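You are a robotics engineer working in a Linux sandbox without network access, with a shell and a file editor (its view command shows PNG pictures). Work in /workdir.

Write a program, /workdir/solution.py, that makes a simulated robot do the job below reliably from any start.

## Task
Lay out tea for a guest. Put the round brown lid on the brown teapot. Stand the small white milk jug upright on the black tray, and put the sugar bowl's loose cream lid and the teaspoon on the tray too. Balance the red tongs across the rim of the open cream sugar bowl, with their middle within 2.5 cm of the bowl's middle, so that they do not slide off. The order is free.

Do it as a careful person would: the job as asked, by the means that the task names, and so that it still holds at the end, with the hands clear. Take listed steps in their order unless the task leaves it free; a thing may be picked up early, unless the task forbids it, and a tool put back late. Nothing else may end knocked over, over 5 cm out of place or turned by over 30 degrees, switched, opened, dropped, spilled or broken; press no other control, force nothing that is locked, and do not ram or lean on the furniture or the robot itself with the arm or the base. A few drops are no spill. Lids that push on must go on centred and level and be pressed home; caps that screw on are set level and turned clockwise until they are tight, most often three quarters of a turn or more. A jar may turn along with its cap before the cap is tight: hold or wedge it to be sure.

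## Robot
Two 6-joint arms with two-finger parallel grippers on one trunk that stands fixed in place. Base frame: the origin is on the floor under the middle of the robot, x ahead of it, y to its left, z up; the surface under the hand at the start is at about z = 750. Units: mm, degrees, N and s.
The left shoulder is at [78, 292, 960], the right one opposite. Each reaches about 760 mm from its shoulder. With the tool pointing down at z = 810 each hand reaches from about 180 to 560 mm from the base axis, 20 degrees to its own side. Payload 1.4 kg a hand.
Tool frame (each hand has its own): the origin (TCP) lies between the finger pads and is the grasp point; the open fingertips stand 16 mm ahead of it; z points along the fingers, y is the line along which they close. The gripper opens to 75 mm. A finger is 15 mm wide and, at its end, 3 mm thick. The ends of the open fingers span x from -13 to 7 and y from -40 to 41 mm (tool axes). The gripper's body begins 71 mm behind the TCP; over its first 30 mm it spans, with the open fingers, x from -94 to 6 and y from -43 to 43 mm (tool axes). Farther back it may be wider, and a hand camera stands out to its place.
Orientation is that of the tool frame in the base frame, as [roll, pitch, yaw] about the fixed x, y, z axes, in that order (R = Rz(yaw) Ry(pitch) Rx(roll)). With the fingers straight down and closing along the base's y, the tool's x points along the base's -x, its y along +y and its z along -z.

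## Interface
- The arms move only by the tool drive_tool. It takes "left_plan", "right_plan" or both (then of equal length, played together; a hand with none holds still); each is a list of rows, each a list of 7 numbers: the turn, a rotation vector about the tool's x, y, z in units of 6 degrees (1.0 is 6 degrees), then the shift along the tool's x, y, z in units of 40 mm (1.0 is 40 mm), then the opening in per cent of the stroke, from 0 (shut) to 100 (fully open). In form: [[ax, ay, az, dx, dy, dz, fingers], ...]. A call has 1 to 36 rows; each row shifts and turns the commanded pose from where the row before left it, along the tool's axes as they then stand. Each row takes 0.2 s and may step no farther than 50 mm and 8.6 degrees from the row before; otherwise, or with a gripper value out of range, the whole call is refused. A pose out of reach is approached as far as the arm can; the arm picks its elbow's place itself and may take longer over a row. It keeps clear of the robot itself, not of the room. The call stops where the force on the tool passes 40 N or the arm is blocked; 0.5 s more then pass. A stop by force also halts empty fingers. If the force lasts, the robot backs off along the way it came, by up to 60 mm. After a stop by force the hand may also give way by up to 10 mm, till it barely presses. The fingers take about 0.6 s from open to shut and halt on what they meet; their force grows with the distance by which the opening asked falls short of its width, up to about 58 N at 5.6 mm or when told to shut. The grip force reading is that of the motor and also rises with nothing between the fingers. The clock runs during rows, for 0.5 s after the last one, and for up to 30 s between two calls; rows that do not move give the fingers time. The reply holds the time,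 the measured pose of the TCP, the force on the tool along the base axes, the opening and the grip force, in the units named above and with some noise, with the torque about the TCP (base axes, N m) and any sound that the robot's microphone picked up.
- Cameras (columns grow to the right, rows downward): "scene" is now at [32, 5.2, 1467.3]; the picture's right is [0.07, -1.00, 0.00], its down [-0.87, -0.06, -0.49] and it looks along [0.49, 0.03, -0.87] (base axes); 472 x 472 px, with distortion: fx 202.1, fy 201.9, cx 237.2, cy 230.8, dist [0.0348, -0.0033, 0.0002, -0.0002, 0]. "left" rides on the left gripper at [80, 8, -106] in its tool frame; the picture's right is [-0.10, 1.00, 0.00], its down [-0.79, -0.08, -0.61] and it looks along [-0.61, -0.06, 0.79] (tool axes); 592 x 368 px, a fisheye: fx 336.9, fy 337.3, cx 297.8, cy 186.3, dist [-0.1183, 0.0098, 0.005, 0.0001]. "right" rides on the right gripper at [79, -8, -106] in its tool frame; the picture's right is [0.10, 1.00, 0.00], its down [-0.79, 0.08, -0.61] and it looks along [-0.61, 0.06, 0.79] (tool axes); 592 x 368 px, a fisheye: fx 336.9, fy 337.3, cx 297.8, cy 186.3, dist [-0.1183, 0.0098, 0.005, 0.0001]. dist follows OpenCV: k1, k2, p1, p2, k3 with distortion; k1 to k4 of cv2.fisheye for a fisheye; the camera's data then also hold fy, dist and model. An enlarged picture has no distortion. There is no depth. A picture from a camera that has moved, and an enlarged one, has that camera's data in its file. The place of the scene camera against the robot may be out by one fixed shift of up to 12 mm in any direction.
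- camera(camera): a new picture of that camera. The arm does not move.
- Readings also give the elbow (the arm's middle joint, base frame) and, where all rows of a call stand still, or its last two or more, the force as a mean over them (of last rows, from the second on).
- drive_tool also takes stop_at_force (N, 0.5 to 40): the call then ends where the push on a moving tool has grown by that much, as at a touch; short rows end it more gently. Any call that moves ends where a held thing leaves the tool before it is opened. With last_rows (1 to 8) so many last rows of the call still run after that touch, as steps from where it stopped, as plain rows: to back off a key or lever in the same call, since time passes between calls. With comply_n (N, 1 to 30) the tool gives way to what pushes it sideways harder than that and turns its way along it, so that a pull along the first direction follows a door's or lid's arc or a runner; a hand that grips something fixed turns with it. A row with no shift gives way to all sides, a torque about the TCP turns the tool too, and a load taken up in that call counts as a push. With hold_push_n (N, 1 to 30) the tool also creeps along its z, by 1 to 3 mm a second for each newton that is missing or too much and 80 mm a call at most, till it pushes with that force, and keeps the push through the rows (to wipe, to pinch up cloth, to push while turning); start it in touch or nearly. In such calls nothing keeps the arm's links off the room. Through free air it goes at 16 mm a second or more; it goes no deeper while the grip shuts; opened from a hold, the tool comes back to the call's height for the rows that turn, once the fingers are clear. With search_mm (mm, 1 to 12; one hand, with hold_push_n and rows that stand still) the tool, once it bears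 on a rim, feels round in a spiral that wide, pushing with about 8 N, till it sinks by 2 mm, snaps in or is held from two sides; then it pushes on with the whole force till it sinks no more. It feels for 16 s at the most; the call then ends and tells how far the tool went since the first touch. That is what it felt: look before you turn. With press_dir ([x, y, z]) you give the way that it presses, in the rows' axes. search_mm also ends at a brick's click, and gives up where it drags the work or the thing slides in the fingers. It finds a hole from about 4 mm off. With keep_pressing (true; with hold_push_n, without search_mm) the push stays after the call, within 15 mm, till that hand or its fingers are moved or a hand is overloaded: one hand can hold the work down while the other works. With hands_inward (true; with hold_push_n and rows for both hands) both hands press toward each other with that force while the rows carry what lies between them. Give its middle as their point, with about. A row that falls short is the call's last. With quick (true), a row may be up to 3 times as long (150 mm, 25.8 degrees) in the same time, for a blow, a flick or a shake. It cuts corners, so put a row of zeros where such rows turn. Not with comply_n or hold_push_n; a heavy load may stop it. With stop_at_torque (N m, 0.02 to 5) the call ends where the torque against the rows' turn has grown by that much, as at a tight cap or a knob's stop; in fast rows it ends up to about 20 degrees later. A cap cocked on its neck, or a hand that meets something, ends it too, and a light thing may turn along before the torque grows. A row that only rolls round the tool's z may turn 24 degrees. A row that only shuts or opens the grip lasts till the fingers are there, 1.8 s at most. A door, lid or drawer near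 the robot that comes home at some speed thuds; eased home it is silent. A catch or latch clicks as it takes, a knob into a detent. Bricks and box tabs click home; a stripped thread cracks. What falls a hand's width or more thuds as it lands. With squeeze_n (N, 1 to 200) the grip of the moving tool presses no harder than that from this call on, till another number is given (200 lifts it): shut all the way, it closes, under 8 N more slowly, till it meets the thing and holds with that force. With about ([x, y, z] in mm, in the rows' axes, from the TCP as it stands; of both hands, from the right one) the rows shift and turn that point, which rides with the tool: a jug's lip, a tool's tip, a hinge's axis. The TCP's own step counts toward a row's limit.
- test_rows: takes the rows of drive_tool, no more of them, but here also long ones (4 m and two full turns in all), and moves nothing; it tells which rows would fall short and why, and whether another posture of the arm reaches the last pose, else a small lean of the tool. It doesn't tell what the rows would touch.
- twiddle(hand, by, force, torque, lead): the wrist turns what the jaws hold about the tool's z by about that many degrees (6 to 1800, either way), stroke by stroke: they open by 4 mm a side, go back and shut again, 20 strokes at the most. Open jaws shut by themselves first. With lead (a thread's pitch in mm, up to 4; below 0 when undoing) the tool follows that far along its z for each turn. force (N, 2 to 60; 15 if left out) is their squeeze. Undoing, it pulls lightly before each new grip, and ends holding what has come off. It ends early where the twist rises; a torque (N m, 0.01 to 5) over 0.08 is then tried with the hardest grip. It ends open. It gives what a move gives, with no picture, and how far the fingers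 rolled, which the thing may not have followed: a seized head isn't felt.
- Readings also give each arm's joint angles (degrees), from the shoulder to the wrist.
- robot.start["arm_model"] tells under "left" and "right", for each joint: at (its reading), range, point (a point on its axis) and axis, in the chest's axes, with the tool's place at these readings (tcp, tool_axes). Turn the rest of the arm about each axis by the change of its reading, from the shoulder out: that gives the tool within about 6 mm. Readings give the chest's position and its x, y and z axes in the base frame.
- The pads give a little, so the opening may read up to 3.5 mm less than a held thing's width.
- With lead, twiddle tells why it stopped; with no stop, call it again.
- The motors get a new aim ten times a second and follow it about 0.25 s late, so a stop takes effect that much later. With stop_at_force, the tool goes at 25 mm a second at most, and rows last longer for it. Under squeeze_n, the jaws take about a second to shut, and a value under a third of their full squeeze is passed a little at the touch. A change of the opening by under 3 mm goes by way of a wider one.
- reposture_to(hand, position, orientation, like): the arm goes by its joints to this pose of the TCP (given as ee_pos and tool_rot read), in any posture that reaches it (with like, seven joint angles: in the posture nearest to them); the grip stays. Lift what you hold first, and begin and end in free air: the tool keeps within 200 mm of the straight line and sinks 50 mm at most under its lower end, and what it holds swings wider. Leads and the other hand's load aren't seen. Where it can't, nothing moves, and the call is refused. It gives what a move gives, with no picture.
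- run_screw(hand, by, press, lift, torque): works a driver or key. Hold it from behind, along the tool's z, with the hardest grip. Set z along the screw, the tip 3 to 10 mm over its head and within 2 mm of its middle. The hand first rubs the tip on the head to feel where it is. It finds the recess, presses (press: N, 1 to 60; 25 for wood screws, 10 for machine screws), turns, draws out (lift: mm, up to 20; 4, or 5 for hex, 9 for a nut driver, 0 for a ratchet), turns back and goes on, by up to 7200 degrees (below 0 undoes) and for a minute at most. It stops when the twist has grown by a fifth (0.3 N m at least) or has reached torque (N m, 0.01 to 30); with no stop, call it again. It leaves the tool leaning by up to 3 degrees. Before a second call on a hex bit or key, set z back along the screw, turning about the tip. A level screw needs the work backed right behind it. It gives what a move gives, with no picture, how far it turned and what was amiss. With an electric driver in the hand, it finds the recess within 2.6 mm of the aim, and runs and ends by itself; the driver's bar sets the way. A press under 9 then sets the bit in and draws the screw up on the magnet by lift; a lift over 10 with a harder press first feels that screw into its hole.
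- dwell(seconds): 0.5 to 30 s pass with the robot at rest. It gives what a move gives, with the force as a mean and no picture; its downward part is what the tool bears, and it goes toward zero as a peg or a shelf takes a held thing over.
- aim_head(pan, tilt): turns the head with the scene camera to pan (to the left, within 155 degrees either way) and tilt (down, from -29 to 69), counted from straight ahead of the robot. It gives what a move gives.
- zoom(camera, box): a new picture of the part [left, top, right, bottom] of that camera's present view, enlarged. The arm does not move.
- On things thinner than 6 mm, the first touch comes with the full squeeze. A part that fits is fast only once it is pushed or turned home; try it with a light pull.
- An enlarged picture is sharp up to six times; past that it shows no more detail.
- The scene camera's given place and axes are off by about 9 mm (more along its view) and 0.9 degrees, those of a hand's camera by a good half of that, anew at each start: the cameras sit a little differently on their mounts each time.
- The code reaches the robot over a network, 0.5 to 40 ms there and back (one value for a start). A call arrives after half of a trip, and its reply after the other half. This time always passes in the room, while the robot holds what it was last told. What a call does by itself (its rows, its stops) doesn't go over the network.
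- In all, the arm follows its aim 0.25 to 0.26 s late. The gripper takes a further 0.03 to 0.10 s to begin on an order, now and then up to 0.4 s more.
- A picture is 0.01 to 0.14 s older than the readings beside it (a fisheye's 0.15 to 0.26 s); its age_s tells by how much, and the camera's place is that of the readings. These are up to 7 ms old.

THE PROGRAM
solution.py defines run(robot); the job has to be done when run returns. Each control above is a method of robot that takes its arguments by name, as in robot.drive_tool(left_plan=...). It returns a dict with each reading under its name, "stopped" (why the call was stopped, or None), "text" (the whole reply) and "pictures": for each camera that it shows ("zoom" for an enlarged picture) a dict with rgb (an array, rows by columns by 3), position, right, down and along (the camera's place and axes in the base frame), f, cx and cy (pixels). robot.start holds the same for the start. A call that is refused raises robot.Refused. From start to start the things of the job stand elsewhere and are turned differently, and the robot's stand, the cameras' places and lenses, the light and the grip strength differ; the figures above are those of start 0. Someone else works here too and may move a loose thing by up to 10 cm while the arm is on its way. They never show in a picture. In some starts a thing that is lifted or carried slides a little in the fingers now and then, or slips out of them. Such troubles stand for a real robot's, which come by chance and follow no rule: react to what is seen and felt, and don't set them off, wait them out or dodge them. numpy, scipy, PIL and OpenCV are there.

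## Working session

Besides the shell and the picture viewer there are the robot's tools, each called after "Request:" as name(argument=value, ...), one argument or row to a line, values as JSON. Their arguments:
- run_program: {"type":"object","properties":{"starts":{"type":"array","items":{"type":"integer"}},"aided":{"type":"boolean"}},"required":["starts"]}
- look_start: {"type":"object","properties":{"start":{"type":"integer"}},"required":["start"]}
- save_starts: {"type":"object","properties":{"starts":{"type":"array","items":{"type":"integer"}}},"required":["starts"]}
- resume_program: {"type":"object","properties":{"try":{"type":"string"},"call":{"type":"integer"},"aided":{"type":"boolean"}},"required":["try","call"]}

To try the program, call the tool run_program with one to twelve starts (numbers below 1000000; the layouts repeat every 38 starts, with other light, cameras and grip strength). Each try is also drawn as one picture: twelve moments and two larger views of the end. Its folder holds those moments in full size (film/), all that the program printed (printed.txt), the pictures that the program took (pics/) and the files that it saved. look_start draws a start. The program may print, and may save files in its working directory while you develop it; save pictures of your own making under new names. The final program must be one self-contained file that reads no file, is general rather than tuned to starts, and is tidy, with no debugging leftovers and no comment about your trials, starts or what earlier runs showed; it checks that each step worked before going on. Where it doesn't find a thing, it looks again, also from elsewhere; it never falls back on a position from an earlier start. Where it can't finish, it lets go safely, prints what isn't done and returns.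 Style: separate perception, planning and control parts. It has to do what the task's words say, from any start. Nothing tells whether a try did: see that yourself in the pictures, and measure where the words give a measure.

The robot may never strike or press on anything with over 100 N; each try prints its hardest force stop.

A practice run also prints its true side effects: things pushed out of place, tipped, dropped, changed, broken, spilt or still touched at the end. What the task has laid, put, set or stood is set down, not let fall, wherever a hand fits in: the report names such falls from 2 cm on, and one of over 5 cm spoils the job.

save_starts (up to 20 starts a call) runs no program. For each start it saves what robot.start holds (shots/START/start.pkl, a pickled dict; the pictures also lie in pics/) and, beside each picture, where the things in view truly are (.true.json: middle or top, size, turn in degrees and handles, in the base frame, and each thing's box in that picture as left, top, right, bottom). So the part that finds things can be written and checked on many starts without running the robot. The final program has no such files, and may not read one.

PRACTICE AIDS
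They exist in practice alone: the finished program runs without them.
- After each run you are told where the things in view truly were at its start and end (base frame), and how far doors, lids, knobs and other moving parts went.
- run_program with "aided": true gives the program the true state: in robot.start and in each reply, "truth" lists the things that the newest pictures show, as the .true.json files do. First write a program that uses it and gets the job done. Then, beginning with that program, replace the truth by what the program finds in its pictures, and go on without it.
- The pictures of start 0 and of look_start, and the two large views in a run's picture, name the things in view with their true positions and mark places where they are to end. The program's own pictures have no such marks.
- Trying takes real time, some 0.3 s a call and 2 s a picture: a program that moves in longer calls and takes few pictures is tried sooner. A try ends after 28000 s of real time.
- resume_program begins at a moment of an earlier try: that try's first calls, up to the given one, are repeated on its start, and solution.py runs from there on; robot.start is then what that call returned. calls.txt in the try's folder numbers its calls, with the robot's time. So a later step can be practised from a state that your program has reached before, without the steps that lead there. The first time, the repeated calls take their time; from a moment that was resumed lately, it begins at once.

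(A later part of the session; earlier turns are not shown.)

Request:
run_program(
  starts=[132,133,134,135,136,137,138,139,140,141,142,143],
  aided=true,
)

```text
start 132: the program ran to its end; ended at 374 s after 382 calls; force stops 0; side effects: none; picture: runs/033_start132/film.png
truly, at the start (base frame, mm): teapot lid middle [519.0, 299.0, 770.0], turned -106.0 degrees; teapot middle [640.0, 386.0, 797.0], turned 90.0 degrees; milk jug middle [574.0, -77.0, 800.0], turned -90.0 degrees; tea tray top [340.0, -266.0, 755.0], turned -88.0 degrees; sugar bowl lid middle [648.0, 77.0, 768.0], turned 159.0 degrees; teaspoon middle [348.0, 33.0, 757.0], turned -108.0 degrees; tongs middle [453.0, 439.0, 765.0], turned -90.0 degrees; sugar bowl middle [354.0, 252.0, 782.0], turned 169.0 degrees; leather tray middle [340.0, -266.0, 761.0], turned -88.0 degrees; top desk drawer middle [459.0, 80.0, 613.0], slid to 0.0 (shut 0.0, open 360.0); mobile phone middle [613.0, 579.0, 755.0], turned -84.0 degrees
truly, at the end (base frame, mm): teapot lid middle [640.0, 387.0, 854.0], turned -111.0 degrees; teapot middle [640.0, 386.0, 797.0], turned 90.0 degrees; milk jug middle [369.0, -349.0, 805.0], turned -163.0 degrees; tea tray top [340.0, -267.0, 755.0], turned -88.0 degrees; sugar bowl lid middle [320.0, -187.0, 773.0], turned 118.0 degrees; teaspoon middle [342.0, -287.0, 762.0], turned -175.0 degrees; tongs middle [350.0, 247.0, 824.0], turned 171.0 degrees; sugar bowl middle [354.0, 252.0, 782.0], turned 169.0 degrees; leather tray middle [340.0, -267.0, 761.0], turned -88.0 degrees; tea bag middle [547.0, -510.0, 760.0]
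truly, parts that move: top desk drawer slides from 0 (shut) to 360 (open) mm: 0 at the start, 0 to 0 on the way, 0 at the end; kettle lid turns from 0 (shut) to 80 (open) degrees: 0 at the start, 0 to 0 on the way, 0 at the end; kettle switch turns from 0 (shut) to 14 (open) degrees: 0 at the start, 0 to 0 on the way, 0 at the end; desk light switch rocker turns from -7 (shut) to 7 (open) degrees: 7 at the start, 7 to 7 on the way, 7 at the end; kettle lid button slides from 0 (shut) to 3 (open) mm: -0 at the start, -0 to -0 on the way, -0 at the end; earbud case lid turns from 0 (shut) to 100 (open) degrees: -0 at the start, -0 to -0 on the way, -0 at the end; middle desk drawer slides from 0 (shut) to 360 (open) mm: 0 at the start, 0 to 0 on the way, 0 at the end
Moving the teapot lid: the hand camera does not find the teapot lid.
Tea is laid out.

start 133: the program ran to its end; ended at 372 s after 375 calls; force stops 0; side effects: none; picture: runs/033_start133/film.png
truly, at the start (base frame, mm): teapot lid middle [532.0, 199.0, 770.0], turned -72.0 degrees; teapot middle [562.0, 456.0, 797.0], turned -94.0 degrees; milk jug middle [508.0, -10.0, 800.0], turned 0.0 degrees; tea tray top [360.0, -220.0, 755.0], turned -90.0 degrees; sugar bowl lid middle [555.0, 95.0, 768.0], turned 177.0 degrees; teaspoon middle [227.0, 86.0, 757.0], turned 111.0 degrees; tongs middle [403.0, 393.0, 765.0], turned -90.0 degrees; sugar bowl middle [310.0, 332.0, 782.0], turned -161.0 degrees; leather tray middle [360.0, -220.0, 761.0], turned -90.0 degrees; top desk drawer middle [409.0, 130.0, 613.0], slid to 0.0 (shut 0.0, open 360.0); stoneware cup middle [719.0, 237.0, 785.0], turned 111.0 degrees
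truly, at the end (base frame, mm): teapot lid middle [560.0, 454.0, 854.0], turned -45.0 degrees; teapot middle [562.0, 456.0, 797.0], turned -94.0 degrees; milk jug middle [381.0, -293.0, 805.0], turned -6.0 degrees; tea tray top [360.0, -220.0, 755.0], turned -90.0 degrees; sugar bowl lid middle [313.0, -140.0, 773.0], turned 140.0 degrees; teaspoon middle [354.0, -215.0, 762.0], turned 18.0 degrees; tongs middle [308.0, 327.0, 824.0], turned -171.0 degrees; sugar bowl middle [310.0, 332.0, 782.0], turned -161.0 degrees; tea bag middle [497.0, -460.0, 760.0]; leather tray middle [360.0, -220.0, 761.0], turned -90.0 degrees; tea bag middle [560.0, -458.0, 760.0]; bamboo dish middle [560.0, -458.0, 757.0], turned -89.0 degrees; mobile phone middle [563.0, 629.0, 755.0], turned -84.0 degrees
truly, parts that move: top desk drawer slides from 0 (shut) to 360 (open) mm: 0 at the start, 0 to 0 on the way, 0 at the end; kettle lid turns from 0 (shut) to 80 (open) degrees: 0 at the start, 0 to 0 on the way, 0 at the end; kettle switch turns from 0 (shut) to 14 (open) degrees: 0 at the start, 0 to 0 on the way, 0 at the end; desk light switch rocker turns from -7 (shut) to 7 (open) degrees: 7 at the start, 7 to 7 on the way, 7 at the end; kettle lid button slides from 0 (shut) to 3 (open) mm: -0 at the start, -0 to -0 on the way, -0 at the end; earbud case lid turns from 0 (shut) to 100 (open) degrees: -0 at the start, -0 to -0 on the way, -0 at the end; middle desk drawer slides from 0 (shut) to 360 (open) mm: 0 at the start, 0 to 0 on the way, 0 at the end
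Tea is laid out.

start 134: the program ran to its end; ended at 462 s after 468 calls; force stops 0; side effects: none; picture: runs/033_start134/film.png
truly, at the start (base frame, mm): teapot lid middle [572.0, 275.0, 770.0], turned 55.0 degrees; teapot middle [627.0, 400.0, 797.0], turned 0.0 degrees; milk jug middle [600.0, -13.0, 800.0], turned -5.0 degrees; tea tray top [410.0, -220.0, 755.0], turned -90.0 degrees; sugar bowl lid middle [550.0, 96.0, 768.0], turned 165.0 degrees; teaspoon middle [302.0, 26.0, 757.0], turned 20.0 degrees; tongs middle [402.0, 530.0, 765.0], turned -90.0 degrees; sugar bowl middle [379.0, 210.0, 782.0], turned -52.0 degrees; leather tray middle [410.0, -220.0, 761.0], turned -90.0 degrees; top desk drawer middle [459.0, 130.0, 613.0], slid to 0.0 (shut 0.0, open 360.0)
truly, at the end (base frame, mm): teapot lid middle [728.0, 425.0, 854.0], turned 78.0 degrees; teapot middle [724.0, 424.0, 797.0], turned -4.0 degrees; milk jug middle [432.0, -303.0, 805.0], turned -14.0 degrees; tea tray top [410.0, -220.0, 755.0], turned -90.0 degrees; sugar bowl lid middle [372.0, -138.0, 773.0], turned 123.0 degrees; teaspoon middle [404.0, -222.0, 762.0], turned 11.0 degrees; tongs middle [369.0, 207.0, 824.0], turned 164.0 degrees; sugar bowl middle [379.0, 210.0, 782.0], turned -52.0 degrees; leather tray middle [410.0, -220.0, 761.0], turned -90.0 degrees; tea bag middle [547.0, -460.0, 760.0]
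truly, parts that move: top desk drawer slides from 0 (shut) to 360 (open) mm: 0 at the start, 0 to 0 on the way, 0 at the end; kettle lid turns from 0 (shut) to 80 (open) degrees: 0 at the start, 0 to 0 on the way, 0 at the end; kettle switch turns from 0 (shut) to 14 (open) degrees: 0 at the start, 0 to 0 on the way, 0 at the end; kettle lid button slides from 0 (shut) to 3 (open) mm: -0 at the start, -0 to -0 on the way, -0 at the end; desk light switch rocker turns from -7 (shut) to 7 (open) degrees: 7 at the start, 7 to 7 on the way, 7 at the end; earbud case lid turns from 0 (shut) to 100 (open) degrees: -0 at the start, -0 to -0 on the way, -0 at the end; middle desk drawer slides from 0 (shut) to 360 (open) mm: 0 at the start, 0 to 0 on the way, 0 at the end
Moving the teapot lid: the left hand could not get there.
Tea is laid out.

start 135: the program ran to its end; ended at 392 s after 401 calls; force stops 0; side effects: none; picture: runs/033_start135/film.png
truly, at the start (base frame, mm): teapot lid middle [522.0, 122.0, 770.0], turned -20.0 degrees; teapot middle [641.0, 298.0, 797.0], turned 91.0 degrees; milk jug middle [558.0, -110.0, 800.0], turned 0.0 degrees; tea tray top [410.0, -320.0, 755.0], turned -90.0 degrees; sugar bowl lid middle [634.0, 5.0, 768.0], turned -54.0 degrees; teaspoon middle [392.0, -20.0, 757.0], turned 168.0 degrees; tongs middle [414.0, 349.0, 765.0], turned -90.0 degrees; sugar bowl middle [381.0, 79.0, 782.0], turned -161.0 degrees; leather tray middle [410.0, -320.0, 761.0], turned -90.0 degrees
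truly, at the end (base frame, mm): teapot lid middle [643.0, 299.0, 854.0], turned 2.0 degrees; teapot middle [641.0, 298.0, 797.0], turned 91.0 degrees; milk jug middle [426.0, -406.0, 805.0], turned -29.0 degrees; tea tray top [410.0, -320.0, 755.0], turned -90.0 degrees; sugar bowl lid middle [377.0, -244.0, 773.0], turned -86.0 degrees; teaspoon middle [412.0, -317.0, 762.0], turned 175.0 degrees; tongs middle [376.0, 76.0, 824.0], turned 145.0 degrees; sugar bowl middle [381.0, 79.0, 782.0], turned -161.0 degrees; leather tray middle [410.0, -320.0, 761.0], turned -90.0 degrees; tea bag middle [547.0, -560.0, 760.0]
truly, parts that move: top desk drawer slides from 0 (shut) to 360 (open) mm: 0 at the start, 0 to 0 on the way, 0 at the end; kettle lid turns from 0 (shut) to 80 (open) degrees: 0 at the start, 0 to 0 on the way, 0 at the end; kettle switch turns from 0 (shut) to 14 (open) degrees: 0 at the start, 0 to 0 on the way, 0 at the end; desk light switch rocker turns from -7 (shut) to 7 (open) degrees: 7 at the start, 7 to 7 on the way, 7 at the end; kettle lid button slides from 0 (shut) to 3 (open) mm: -0 at the start, -0 to -0 on the way, -0 at the end; earbud case lid turns from 0 (shut) to 100 (open) degrees: -0 at the start, -0 to -0 on the way, -0 at the end; middle desk drawer slides from 0 (shut) to 360 (open) mm: 0 at the start, 0 to 0 on the way, 0 at the end
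Tea is laid out.

start 136: the program ran to its end; ended at 358 s after 366 calls; force stops 0; side effects: none; picture: runs/033_start136/film.png
truly, at the start (base frame, mm): teapot lid middle [497.0, 118.0, 770.0], turned -131.0 degrees; teapot middle [634.0, 381.0, 797.0], turned 4.0 degrees; milk jug middle [551.0, -109.0, 800.0], turned -17.0 degrees; tea tray top [343.0, -316.0, 755.0], turned 95.0 degrees; sugar bowl lid middle [597.0, 2.0, 768.0], turned -88.0 degrees; teaspoon middle [408.0, 3.0, 757.0], turned 177.0 degrees; tongs middle [425.0, 359.0, 765.0], turned -90.0 degrees; sugar bowl middle [340.0, 109.0, 782.0], turned -131.0 degrees; leather tray middle [343.0, -316.0, 761.0], turned 95.0 degrees
truly, at the end (base frame, mm): teapot lid middle [635.0, 382.0, 854.0], turned -90.0 degrees; teapot middle [634.0, 381.0, 797.0], turned 4.0 degrees; milk jug middle [370.0, -403.0, 805.0], turned -29.0 degrees; tea tray top [343.0, -316.0, 755.0], turned 95.0 degrees; sugar bowl lid middle [327.0, -241.0, 773.0], turned -124.0 degrees; teaspoon middle [352.0, -337.0, 762.0], turned 171.0 degrees; tongs middle [333.0, 105.0, 824.0], turned 145.0 degrees; sugar bowl middle [340.0, 109.0, 782.0], turned -131.0 degrees; leather tray middle [343.0, -316.0, 761.0], turned 95.0 degrees; tea bag middle [497.0, -560.0, 760.0]; mobile phone middle [563.0, 529.0, 755.0], turned -84.0 degrees; tea bag middle [560.0, -558.0, 760.0]; bamboo dish middle [560.0, -558.0, 757.0], turned -89.0 degrees
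truly, parts that move: kettle lid turns from 0 (shut) to 80 (open) degrees: 0 at the start, 0 to 0 on the way, 0 at the end; kettle switch turns from 0 (shut) to 14 (open) degrees: 0 at the start, 0 to 0 on the way, 0 at the end; kettle lid button slides from 0 (shut) to 3 (open) mm: -0 at the start, -0 to -0 on the way, -0 at the end; desk light switch rocker turns from -7 (shut) to 7 (open) degrees: 7 at the start, 7 to 7 on the way, 7 at the end; earbud case lid turns from 0 (shut) to 100 (open) degrees: -0 at the start, -0 to -0 on the way, -0 at the end; middle desk drawer slides from 0 (shut) to 360 (open) mm: 0 at the start, 0 to 0 on the way, 0 at the end
Tea is laid out.

start 137: the program ran to its end; ended at 391 s after 389 calls; force stops 0; side effects: none; picture: runs/033_start137/film.png
truly, at the start (base frame, mm): teapot lid middle [622.0, 204.0, 770.0], turned -22.0 degrees; teapot middle [619.0, 395.0, 797.0], turned -99.0 degrees; milk jug middle [558.0, -60.0, 800.0], turned 0.0 degrees; tea tray top [410.0, -270.0, 755.0], turned -90.0 degrees; sugar bowl lid middle [555.0, 46.0, 768.0], turned -10.0 degrees; teaspoon middle [296.0, 54.0, 757.0], turned 114.0 degrees; tongs middle [450.0, 293.0, 765.0], turned -90.0 degrees; sugar bowl middle [295.0, 300.0, 782.0], turned 36.0 degrees; leather tray middle [410.0, -270.0, 761.0], turned -90.0 degrees; top desk drawer middle [459.0, 80.0, 613.0], slid to 0.0 (shut 0.0, open 360.0)
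truly, at the end (base frame, mm): teapot lid middle [620.0, 390.0, 854.0], turned -4.0 degrees; teapot middle [619.0, 395.0, 797.0], turned -98.0 degrees; milk jug middle [429.0, -352.0, 805.0], turned -14.0 degrees; tea tray top [410.0, -270.0, 755.0], turned -90.0 degrees; sugar bowl lid middle [377.0, -192.0, 773.0], turned -53.0 degrees; teaspoon middle [427.0, -271.0, 762.0], turned 26.0 degrees; tongs middle [294.0, 296.0, 824.0], turned -179.0 degrees; sugar bowl middle [295.0, 300.0, 782.0], turned 36.0 degrees; leather tray middle [410.0, -270.0, 761.0], turned -90.0 degrees; tea bag middle [547.0, -510.0, 760.0]
truly, parts that move: top desk drawer slides from 0 (shut) to 360 (open) mm: 0 at the start, 0 to 0 on the way, 0 at the end; kettle lid turns from 0 (shut) to 80 (open) degrees: 0 at the start, 0 to 0 on the way, 0 at the end; kettle switch turns from 0 (shut) to 14 (open) degrees: 0 at the start, 0 to 0 on the way, 0 at the end; desk light switch rocker turns from -7 (shut) to 7 (open) degrees: 7 at the start, 7 to 7 on the way, 7 at the end; kettle lid button slides from 0 (shut) to 3 (open) mm: -0 at the start, -0 to -0 on the way, -0 at the end; earbud case lid turns from 0 (shut) to 100 (open) degrees: -0 at the start, -0 to -0 on the way, -0 at the end; middle desk drawer slides from 0 (shut) to 360 (open) mm: 0 at the start, 0 to 0 on the way, 0 at the end
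Moving the sugar bowl lid: the hand camera does not find the sugar bowl lid.
Tea is laid out.

start 138: the program ran to its end; ended at 356 s after 364 calls; force stops 0; side effects: none; picture: runs/033_start138/film.png
truly, at the start (base frame, mm): teapot lid middle [486.0, 228.0, 770.0], turned -121.0 degrees; teapot middle [491.0, 454.0, 797.0], turned -98.0 degrees; milk jug middle [508.0, -10.0, 800.0], turned 0.0 degrees; tea tray top [360.0, -220.0, 755.0], turned -90.0 degrees; sugar bowl lid middle [521.0, 102.0, 768.0], turned 129.0 degrees; teaspoon middle [285.0, 5.0, 757.0], turned -170.0 degrees; tongs middle [370.0, 361.0, 765.0], turned -90.0 degrees; sugar bowl middle [309.0, 200.0, 782.0], turned 62.0 degrees; leather tray middle [360.0, -220.0, 761.0], turned -90.0 degrees; top desk drawer middle [409.0, 130.0, 613.0], slid to 0.0 (shut 0.0, open 360.0)
truly, at the end (base frame, mm): teapot lid middle [490.0, 453.0, 854.0], turned -72.0 degrees; teapot middle [491.0, 454.0, 797.0], turned -98.0 degrees; milk jug middle [381.0, -298.0, 805.0], turned -15.0 degrees; tea tray top [360.0, -220.0, 755.0], turned -90.0 degrees; sugar bowl lid middle [322.0, -142.0, 773.0], turned 92.0 degrees; teaspoon middle [367.0, -216.0, 762.0], turned -165.0 degrees; tongs middle [312.0, 205.0, 824.0], turned -32.0 degrees; sugar bowl middle [309.0, 200.0, 782.0], turned 62.0 degrees; tea bag middle [497.0, -460.0, 760.0]; leather tray middle [360.0, -220.0, 761.0], turned -90.0 degrees; tea bag middle [560.0, -458.0, 760.0]; bamboo dish middle [560.0, -458.0, 757.0], turned -89.0 degrees; mobile phone middle [563.0, 629.0, 755.0], turned -84.0 degrees
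truly, parts that move: top desk drawer slides from 0 (shut) to 360 (open) mm: 0 at the start, 0 to 0 on the way, 0 at the end; kettle lid turns from 0 (shut) to 80 (open) degrees: 0 at the start, 0 to 0 on the way, 0 at the end; desk light switch rocker turns from -7 (shut) to 7 (open) degrees: 7 at the start, 7 to 7 on the way, 7 at the end; kettle switch turns from 0 (shut) to 14 (open) degrees: 0 at the start, 0 to 0 on the way, 0 at the end; kettle lid button slides from 0 (shut) to 3 (open) mm: -0 at the start, -0 to -0 on the way, -0 at the end; earbud case lid turns from 0 (shut) to 100 (open) degrees: -0 at the start, -0 to -0 on the way, -0 at the end; middle desk drawer slides from 0 (shut) to 360 (open) mm: 0 at the start, 0 to 0 on the way, 0 at the end
Tea is laid out.

start 139: the program ran to its end; ended at 355 s after 365 calls; force stops 0; side effects: none; picture: runs/033_start139/film.png
truly, at the start (base frame, mm): teapot lid middle [575.0, 212.0, 770.0], turned -132.0 degrees; teapot middle [626.0, 425.0, 797.0], turned 177.0 degrees; milk jug middle [558.0, -60.0, 800.0], turned 0.0 degrees; tea tray top [410.0, -270.0, 755.0], turned -90.0 degrees; sugar bowl lid middle [655.0, 36.0, 768.0], turned 7.0 degrees; teaspoon middle [406.0, 70.0, 757.0], turned 42.0 degrees; tongs middle [441.0, 260.0, 765.0], turned -90.0 degrees; sugar bowl middle [329.0, 249.0, 782.0], turned -122.0 degrees; leather tray middle [410.0, -270.0, 761.0], turned -90.0 degrees; top desk drawer middle [459.0, 80.0, 613.0], slid to 0.0 (shut 0.0, open 360.0)
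truly, at the end (base frame, mm): teapot lid middle [621.0, 425.0, 854.0], turned -109.0 degrees; teapot middle [626.0, 425.0, 797.0], turned 177.0 degrees; milk jug middle [429.0, -352.0, 805.0], turned -16.0 degrees; tea tray top [410.0, -270.0, 755.0], turned -90.0 degrees; sugar bowl lid middle [378.0, -193.0, 773.0], turned -28.0 degrees; teaspoon middle [431.0, -266.0, 762.0], turned 26.0 degrees; tongs middle [333.0, 253.0, 824.0], turned -32.0 degrees; sugar bowl middle [329.0, 249.0, 782.0], turned -122.0 degrees; leather tray middle [410.0, -270.0, 761.0], turned -90.0 degrees; tea bag middle [547.0, -510.0, 760.0]
truly, parts that move: top desk drawer slides from 0 (shut) to 360 (open) mm: 0 at the start, 0 to 0 on the way, 0 at the end; kettle lid turns from 0 (shut) to 80 (open) degrees: 0 at the start, 0 to 0 on the way, 0 at the end; kettle switch turns from 0 (shut) to 14 (open) degrees: 0 at the start, 0 to 0 on the way, 0 at the end; desk light switch rocker turns from -7 (shut) to 7 (open) degrees: 7 at the start, 7 to 7 on the way, 7 at the end; kettle lid button slides from 0 (shut) to 3 (open) mm: -0 at the start, -0 to -0 on the way, -0 at the end; earbud case lid turns from 0 (shut) to 100 (open) degrees: -0 at the start, -0 to -0 on the way, -0 at the end; middle desk drawer slides from 0 (shut) to 360 (open) mm: 0 at the start, 0 to 0 on the way, 0 at the end
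Tea is laid out.

start 140: the program ran to its end; ended at 473 s after 486 calls; force stops 0; side effects: none; picture: runs/033_start140/film.png
truly, at the start (base frame, mm): teapot lid middle [519.0, 232.0, 770.0], turned -79.0 degrees; teapot middle [689.0, 479.0, 797.0], turned -168.0 degrees; milk jug middle [630.0, -21.0, 800.0], turned -31.0 degrees; tea tray top [410.0, -220.0, 755.0], turned -90.0 degrees; sugar bowl lid middle [626.0, 115.0, 768.0], turned -132.0 degrees; teaspoon middle [398.0, 11.0, 757.0], turned 8.0 degrees; tongs middle [515.0, 422.0, 765.0], turned -90.0 degrees; sugar bowl middle [288.0, 183.0, 782.0], turned -96.0 degrees; leather tray middle [410.0, -220.0, 761.0], turned -90.0 degrees
truly, at the end (base frame, mm): teapot lid middle [684.0, 478.0, 854.0], turned -58.0 degrees; teapot middle [689.0, 479.0, 797.0], turned -168.0 degrees; milk jug middle [427.0, -296.0, 805.0], turned -7.0 degrees; tea tray top [410.0, -220.0, 755.0], turned -90.0 degrees; sugar bowl lid middle [371.0, -138.0, 773.0], turned -115.0 degrees; teaspoon middle [408.0, -215.0, 762.0], turned 36.0 degrees; tongs middle [277.0, 184.0, 824.0], turned 145.0 degrees; sugar bowl middle [289.0, 183.0, 782.0], turned -95.0 degrees; leather tray middle [410.0, -220.0, 761.0], turned -90.0 degrees; tea bag middle [547.0, -460.0, 760.0]
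truly, parts that move: kettle lid turns from 0 (shut) to 80 (open) degrees: 0 at the start, 0 to 0 on the way, 0 at the end; top desk drawer slides from 0 (shut) to 360 (open) mm: 0 at the start, 0 to 0 on the way, 0 at the end; kettle switch turns from 0 (shut) to 14 (open) degrees: 0 at the start, 0 to 0 on the way, 0 at the end; desk light switch rocker turns from -7 (shut) to 7 (open) degrees: 7 at the start, 7 to 7 on the way, 7 at the end; kettle lid button slides from 0 (shut) to 3 (open) mm: -0 at the start, -0 to -0 on the way, -0 at the end; earbud case lid turns from 0 (shut) to 100 (open) degrees: -0 at the start, -0 to -0 on the way, -0 at the end; middle desk drawer slides from 0 (shut) to 360 (open) mm: 0 at the start, 0 to 0 on the way, 0 at the end
Moving the sugar bowl lid: the hand camera does not find the sugar bowl lid.
Moving the milk jug: something is in its place.
Tea is laid out.

start 141: the program ran to its end; ended at 226 s after 220 calls; force stops 0; side effects: none; picture: runs/033_start141/film.png
truly, at the start (base frame, mm): teapot lid middle [631.0, 217.0, 770.0], turned -135.0 degrees; teapot middle [627.0, 350.0, 797.0], turned 0.0 degrees; milk jug middle [558.0, -60.0, 800.0], turned 0.0 degrees; tea tray top [379.0, -252.0, 755.0], turned 178.0 degrees; sugar bowl lid middle [550.0, 63.0, 768.0], turned 58.0 degrees; teaspoon middle [450.0, 37.0, 757.0], turned 100.0 degrees; tongs middle [444.0, 301.0, 765.0], turned -90.0 degrees; sugar bowl middle [351.0, 109.0, 782.0], turned 22.0 degrees; leather tray middle [379.0, -252.0, 761.0], turned 178.0 degrees; top desk drawer middle [459.0, 80.0, 613.0], slid to 0.0 (shut 0.0, open 360.0)
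truly, at the end (base frame, mm): teapot lid middle [632.0, 350.0, 854.0], turned -142.0 degrees; teapot middle [627.0, 350.0, 797.0], turned 0.0 degrees; milk jug middle [558.0, -60.0, 800.0], turned 0.0 degrees; tea tray top [379.0, -252.0, 755.0], turned 178.0 degrees; sugar bowl lid middle [304.0, -215.0, 773.0], turned 29.0 degrees; teaspoon middle [450.0, 30.0, 757.0], turned 94.0 degrees; tongs middle [444.0, 301.0, 765.0], turned -90.0 degrees; sugar bowl middle [351.0, 109.0, 782.0], turned 22.0 degrees; leather tray middle [379.0, -252.0, 761.0], turned 178.0 degrees; tea bag middle [547.0, -510.0, 760.0]
truly, parts that move: top desk drawer slides from 0 (shut) to 360 (open) mm: 0 at the start, 0 to 0 on the way, 0 at the end; kettle lid turns from 0 (shut) to 80 (open) degrees: 0 at the start, 0 to 0 on the way, 0 at the end; kettle switch turns from 0 (shut) to 14 (open) degrees: 0 at the start, 0 to 0 on the way, 0 at the end; desk light switch rocker turns from -7 (shut) to 7 (open) degrees: 7 at the start, 7 to 7 on the way, 7 at the end; kettle lid button slides from 0 (shut) to 3 (open) mm: -0 at the start, -0 to -0 on the way, -0 at the end; earbud case lid turns from 0 (shut) to 100 (open) degrees: -0 at the start, -0 to -0 on the way, -0 at the end; middle desk drawer slides from 0 (shut) to 360 (open) mm: 0 at the start, 0 to 0 on the way, 0 at the end
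Stopped: None.
Not done: the teaspoon is not on the tray; the milk jug is not on the tray; the tongs are not across the sugar bowl.

start 142: the program ran to its end; ended at 358 s after 363 calls; force stops 0; side effects: none; picture: runs/033_start142/film.png
truly, at the start (base frame, mm): teapot lid middle [601.0, 252.0, 770.0], turned 20.0 degrees; teapot middle [573.0, 442.0, 797.0], turned 94.0 degrees; milk jug middle [607.0, -27.0, 800.0], turned -90.0 degrees; tea tray top [410.0, -220.0, 755.0], turned -90.0 degrees; sugar bowl lid middle [669.0, 91.0, 768.0], turned -88.0 degrees; teaspoon middle [322.0, 89.0, 757.0], turned 93.0 degrees; tongs middle [452.0, 424.0, 765.0], turned -90.0 degrees; sugar bowl middle [416.0, 168.0, 782.0], turned 56.0 degrees; leather tray middle [410.0, -220.0, 761.0], turned -90.0 degrees
truly, at the end (base frame, mm): teapot lid middle [572.0, 446.0, 854.0], turned 40.0 degrees; teapot middle [573.0, 442.0, 797.0], turned 94.0 degrees; milk jug middle [412.0, -302.0, 805.0], turned -158.0 degrees; tea tray top [410.0, -220.0, 755.0], turned -90.0 degrees; sugar bowl lid middle [378.0, -145.0, 773.0], turned -124.0 degrees; teaspoon middle [428.0, -219.0, 762.0], turned 34.0 degrees; tongs middle [407.0, 165.0, 824.0], turned 159.0 degrees; sugar bowl middle [416.0, 168.0, 782.0], turned 57.0 degrees; leather tray middle [410.0, -220.0, 761.0], turned -90.0 degrees; tea bag middle [547.0, -460.0, 760.0]
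truly, parts that move: top desk drawer slides from 0 (shut) to 360 (open) mm: 0 at the start, 0 to 0 on the way, 0 at the end; kettle lid turns from 0 (shut) to 80 (open) degrees: 0 at the start, 0 to 0 on the way, 0 at the end; kettle switch turns from 0 (shut) to 14 (open) degrees: 0 at the start, 0 to 0 on the way, 0 at the end; kettle lid button slides from 0 (shut) to 3 (open) mm: -0 at the start, -0 to -0 on the way, -0 at the end; desk light switch rocker turns from -7 (shut) to 7 (open) degrees: 7 at the start, 7 to 7 on the way, 7 at the end; earbud case lid turns from 0 (shut) to 100 (open) degrees: -0 at the start, -0 to -0 on the way, -0 at the end; middle desk drawer slides from 0 (shut) to 360 (open) mm: 0 at the start, 0 to 0 on the way, 0 at the end
Tea is laid out.

start 143: the program ran to its end; ended at 340 s after 360 calls; force stops 0; side effects: none; picture: runs/033_start143/film.png
truly, at the start (base frame, mm): teapot lid middle [540.0, 210.0, 770.0], turned -110.0 degrees; teapot middle [533.0, 416.0, 797.0], turned 5.0 degrees; milk jug middle [577.0, -11.0, 800.0], turned -2.0 degrees; tea tray top [360.0, -270.0, 755.0], turned -90.0 degrees; sugar bowl lid middle [535.0, 94.0, 768.0], turned -163.0 degrees; teaspoon middle [346.0, 40.0, 757.0], turned 154.0 degrees; tongs middle [369.0, 482.0, 765.0], turned -90.0 degrees; sugar bowl middle [282.0, 253.0, 782.0], turned 90.0 degrees; leather tray middle [360.0, -270.0, 761.0], turned -90.0 degrees; top desk drawer middle [409.0, 80.0, 613.0], slid to 0.0 (shut 0.0, open 360.0); mobile phone middle [563.0, 579.0, 755.0], turned -84.0 degrees
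truly, at the end (base frame, mm): teapot lid middle [535.0, 416.0, 854.0], turned -89.0 degrees; teapot middle [533.0, 416.0, 797.0], turned 5.0 degrees; milk jug middle [386.0, -354.0, 805.0], turned -22.0 degrees; tea tray top [360.0, -270.0, 755.0], turned -90.0 degrees; sugar bowl lid middle [325.0, -190.0, 773.0], turned 139.0 degrees; teaspoon middle [363.0, -269.0, 762.0], turned -175.0 degrees; tongs middle [275.0, 251.0, 824.0], turned 139.0 degrees; sugar bowl middle [282.0, 253.0, 782.0], turned 90.0 degrees; leather tray middle [360.0, -270.0, 761.0], turned -90.0 degrees; tea bag middle [497.0, -510.0, 760.0]; tea bag middle [560.0, -508.0, 760.0]; bamboo dish middle [560.0, -508.0, 757.0], turned -89.0 degrees; mobile phone middle [563.0, 579.0, 755.0], turned -84.0 degrees
truly, parts that move: top desk drawer slides from 0 (shut) to 360 (open) mm: 0 at the start, 0 to 0 on the way, 0 at the end; kettle lid turns from 0 (shut) to 80 (open) degrees: 0 at the start, 0 to 0 on the way, 0 at the end; kettle switch turns from 0 (shut) to 14 (open) degrees: 0 at the start, 0 to 0 on the way, 0 at the end; desk light switch rocker turns from -7 (shut) to 7 (open) degrees: 7 at the start, 7 to 7 on the way, 7 at the end; kettle lid button slides from 0 (shut) to 3 (open) mm: -0 at the start, -0 to -0 on the way, -0 at the end; earbud case lid turns from 0 (shut) to 100 (open) degrees: -0 at the start, -0 to -0 on the way, -0 at the end; middle desk drawer slides from 0 (shut) to 360 (open) mm: 0 at the start, 0 to 0 on the way, 0 at the end
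Tea is laid out.
```

```bash
cd /workdir; ls; ls runs | tail -30; wc -l parts/*; tail -60 runs/033_start141/dbg.txt | cut -c1-260
```

```text
__pycache__
build.sh
dev
parts
parts_bak_0
parts_bak_1
parts_v1
pics
release.sh
runs
shots
solution.py
start0
v
026_start124
026_start125
026_start126
026_start127
026_start128
026_start129
026_start130
026_start131
027_start126
027_start130
031_start12
031_start64
031_start71
031_start88
032_start102
032_start50
032_start64
032_start71
033_start132
033_start133
033_start134
033_start135
033_start136
033_start137
033_start138
033_start139
033_start140
033_start141
033_start142
033_start143
  135 parts/a_head.py
   35 parts/a_kin.py
  165 parts/a_models.py
  162 parts/b_view.py
  231 parts/c_rims.py
  110 parts/d_stencil.py
   35 parts/e_hand.py
  231 parts/e_scene.py
  147 parts/f_calib.py
  273 parts/g_plan.py
  241 parts/h_control.py
  317 parts/i_job.py
 2082 total
158 156.2     nudge [  0.16  -1.18 -41.56] [-0.98  2.33  0.74] 4.0 [-3.3, 7.7, -1.7]
159        TRUE sugar bowl lid [ 302. -210.  807.    1.] 29.0 
159 157.0     nudge [ -0.44  -0.88 -38.66] [-0.5   2.86  1.84] 4.0 [-3.1, 5.1, 0.4]
160        TRUE sugar bowl lid [ 304. -213.  806.    1.] 29.0 
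160 157.7     nudge [ -1.64   1.62 -37.16] [1.01 0.98 4.34] 4.0 [1.2, -2.5, 1.5]
161        TRUE sugar bowl lid [ 302. -212.  800.    1.] 29.0 
161 158.4     nudge [  0.06   0.62 -32.16] [0.46 0.84 3.34] 4.0 [4.1, -6.9, 0.3]
162 159.2     nudge [ -0.74   1.32 -29.76] [ 1.22 -0.29  4.94] 4.0 [0.7, 0.0, 2.3]
163        TRUE sugar bowl lid [ 302. -210.  792.    1.] 30.0 
163 159.9     nudge [  0.46  -0.58 -23.26] [0.54 0.68 2.44] 4.0 [-3.4, 8.1, 0.2]
164 160.6     nudge [ -0.14   0.22 -21.76] [0.82 0.29 4.94] 4.0 [1.0, -2.7, 1.6]
165        TRUE sugar bowl lid [ 302. -210.  786.    1.] 30.0 
165 161.4     nudge [  0.56  -1.28 -17.66] [0.21 1.64 4.84] 4.0 [0.2, -0.4, 1.2]
166        TRUE sugar bowl lid [ 301. -208.  779.    2.] 29.0 
166 162.1     nudge [  0.76  -2.28 -10.66] [-0.38  3.53  1.84] 4.0 [-1.5, 4.3, 0.6]
167        TRUE sugar bowl lid [ 302. -210.  775.    1.] 29.0 
167 162.8     nudge [ 0.06 -0.28 -6.56] [-0.21  3.13  1.74] 4.0 [0.6, -2.6, 0.6]
168 163.6     nudge [-0.64  0.02 -4.96] [0.45 3.03 4.14] 4.0 [-3.0, 5.4, 0.6]
169        TRUE sugar bowl lid [ 304. -215.  773.    0.] 29.0 
169 164.3   touch 4.7
171 167.2     nudge [ 0.04 -0.08 23.97] [0.3 1.  1.2] -7.0 [-2.3, 4.3, 0.3]
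172 167.9     nudge [ 0.94 -1.68 22.37] [-0.63  2.66 -4.2 ] -7.0 [-0.5, -1.3, -2.2]
173 168.6     nudge [ 0.44 -0.38 18.27] [-0.79  2.53 -7.1 ] -7.0 [3.3, -7.0, -0.9]
174 169.3     nudge [ 0.74 -1.58 15.67] [ -1.4   4.  -11.5] -7.0 [0.6, -0.1, -2.7]
175 170.1     nudge [ 0.34 -0.48  9.87] [ -1.51   4.01 -12.7 ] -7.0 [-2.5, 2.8, -3.3]
187 177.7   tongs 0.85
187 177.7   spoon 1.11
187 177.7 survey 8 22 {'tray': [406.2, -247.8, 750.0, -0.6], 'sugar bowl': [372.3, 113.9, 750.0, 0.0], 'milk jug': [565.0, -53.3, 750.0, 0.0], 'sugar bowl lid': [329.4, -211.7, 755.0, 0.0], 'teapot': [652.7, 361.4, 750.0, 6.0], 'teapot lid': [652.7, 361.4, 834
187 177.7 MOVE teaspoon right 3.91 True 20.0 [472.77  36.65 767.4 ] [ 426.42 -230.    755.  ]
188 191.9     nudge [ -1.36   3.19 -71.57] [ 1.09 -3.4  -3.42] 15.0 [-4.6, -3.6, 0.2]
189 193.0     nudge [ -7.66  -4.11 -70.57] [ 8.35  1.67 10.58] 15.0 [6.5, 3.8, 1.6]
190 194.0     nudge [  5.44   5.19 -42.27] [ 0.61 -4.75 -2.72] 15.0 [-10.5, -7.9, -2.3]
191 194.9     nudge [  1.14  -0.91 -35.17] [ 1.11 -2.28  5.18] 15.0 [-4.6, -4.7, -0.4]
192 195.8     nudge [ -1.06  -2.21 -20.87] [ 2.51 -0.34  5.88] 15.0 [-7.9, -5.5, 0.3]
193 196.8     nudge [-0.76 -1.61 -8.37] [2.95 0.6  8.38] 6.69 [3.2, 1.8, 1.4]
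196 198.5   locate teaspoon 0.72 [0.   2.89 0.  ] 0.0
196 198.5     nudge [  0.99   7.44 -23.41] [ 1.79 -0.47  5.07] 0.0 [-2.7, -1.6, 0.7]
197 199.4     nudge [ -0.01   4.34 -21.21] [ 2.1  -2.58  2.87] 10.0 [-9.0, -6.4, -0.7]
198 200.1     nudge [  0.59   2.24 -11.31] [ 1.5  -3.51  2.97] 9.05 [-5.9, -4.9, 0.4]
199 200.8     nudge [-1.21 -0.96 -4.81] [ 2.89 -1.88  5.53] 3.85 [6.7, 3.4, -0.2]
202 202.6   locate teaspoon 0.64 [-0.89  0.    0.  ] 0.29
202 202.6     nudge [ -1.04  -1.12 -20.23] [ 2.64 -1.11  4.78] 4.0 [-0.5, -1.1, 0.5]
203 203.4     nudge [ -0.64  -0.72 -17.03] [ 2.96 -0.72  5.58] 4.0 [-7.0, -5.6, 1.3]
204 204.2     nudge [ -0.74  -0.62 -15.43] [ 3.51 -0.31  7.98] 4.0 [1.1, -0.2, 1.2]
205 205.0     nudge [ 1.66  1.18 -7.53] [ 1.63 -1.68  4.08] 4.0 [-9.3, -7.7, 1.2]
206 205.7     nudge [ 1.86  0.68 -2.93] [ 0.26 -2.    3.48] 4.0 [-11.3, -9.8, 0.9]
207 206.4     nudge [ 1.86  1.18 -0.53] [-1.04 -2.97  5.08] 4.0 [-7.0, -5.5, 1.5]
209 207.9 pad at [-1.76 -2.   11.02] 750.49
210        TRUE teaspoon [449.  36. 757.  14.] 92.0 
210 210.4 gap 5.2
210 210.4     nudge [ 0.1   0.08 24.03] [ 1.5 -1.1 -0.3] -7.0 [-2.6, -1.5, 1.3]
211 211.2     nudge [ 1.    0.48 23.73] [ 0.53 -1.55 -7.  ] -7.0 [-4.5, -4.3, -0.9]
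212        TRUE teaspoon [445.  33. 759.  15.] 92.0 
212 211.9     nudge [ 3.5   2.18 21.03] [ -2.67  -3.59 -11.3 ] -7.0 [-0.3, -0.9, -1.5]
213        TRUE teaspoon [448.  36. 768.  15.] 92.0 
213 212.6     nudge [ 0.4   0.38 12.33] [-2.02 -3.31 -9.6 ] -7.0 [4.5, 3.4, -1.5]
214        TRUE teaspoon [446.  34. 771.  15.] 92.0 
214 213.4     nudge [2.   1.98 9.43] [ -3.9   -5.17 -13.7 ] -7.0 [-0.1, 0.6, -2.4]
215        TRUE teaspoon [450.  30. 757.   5.] 94.0 
216 215.3       stop: stopped in row 1 (right hand): the held thing left the tool; the commanded pose is now the measured one
```

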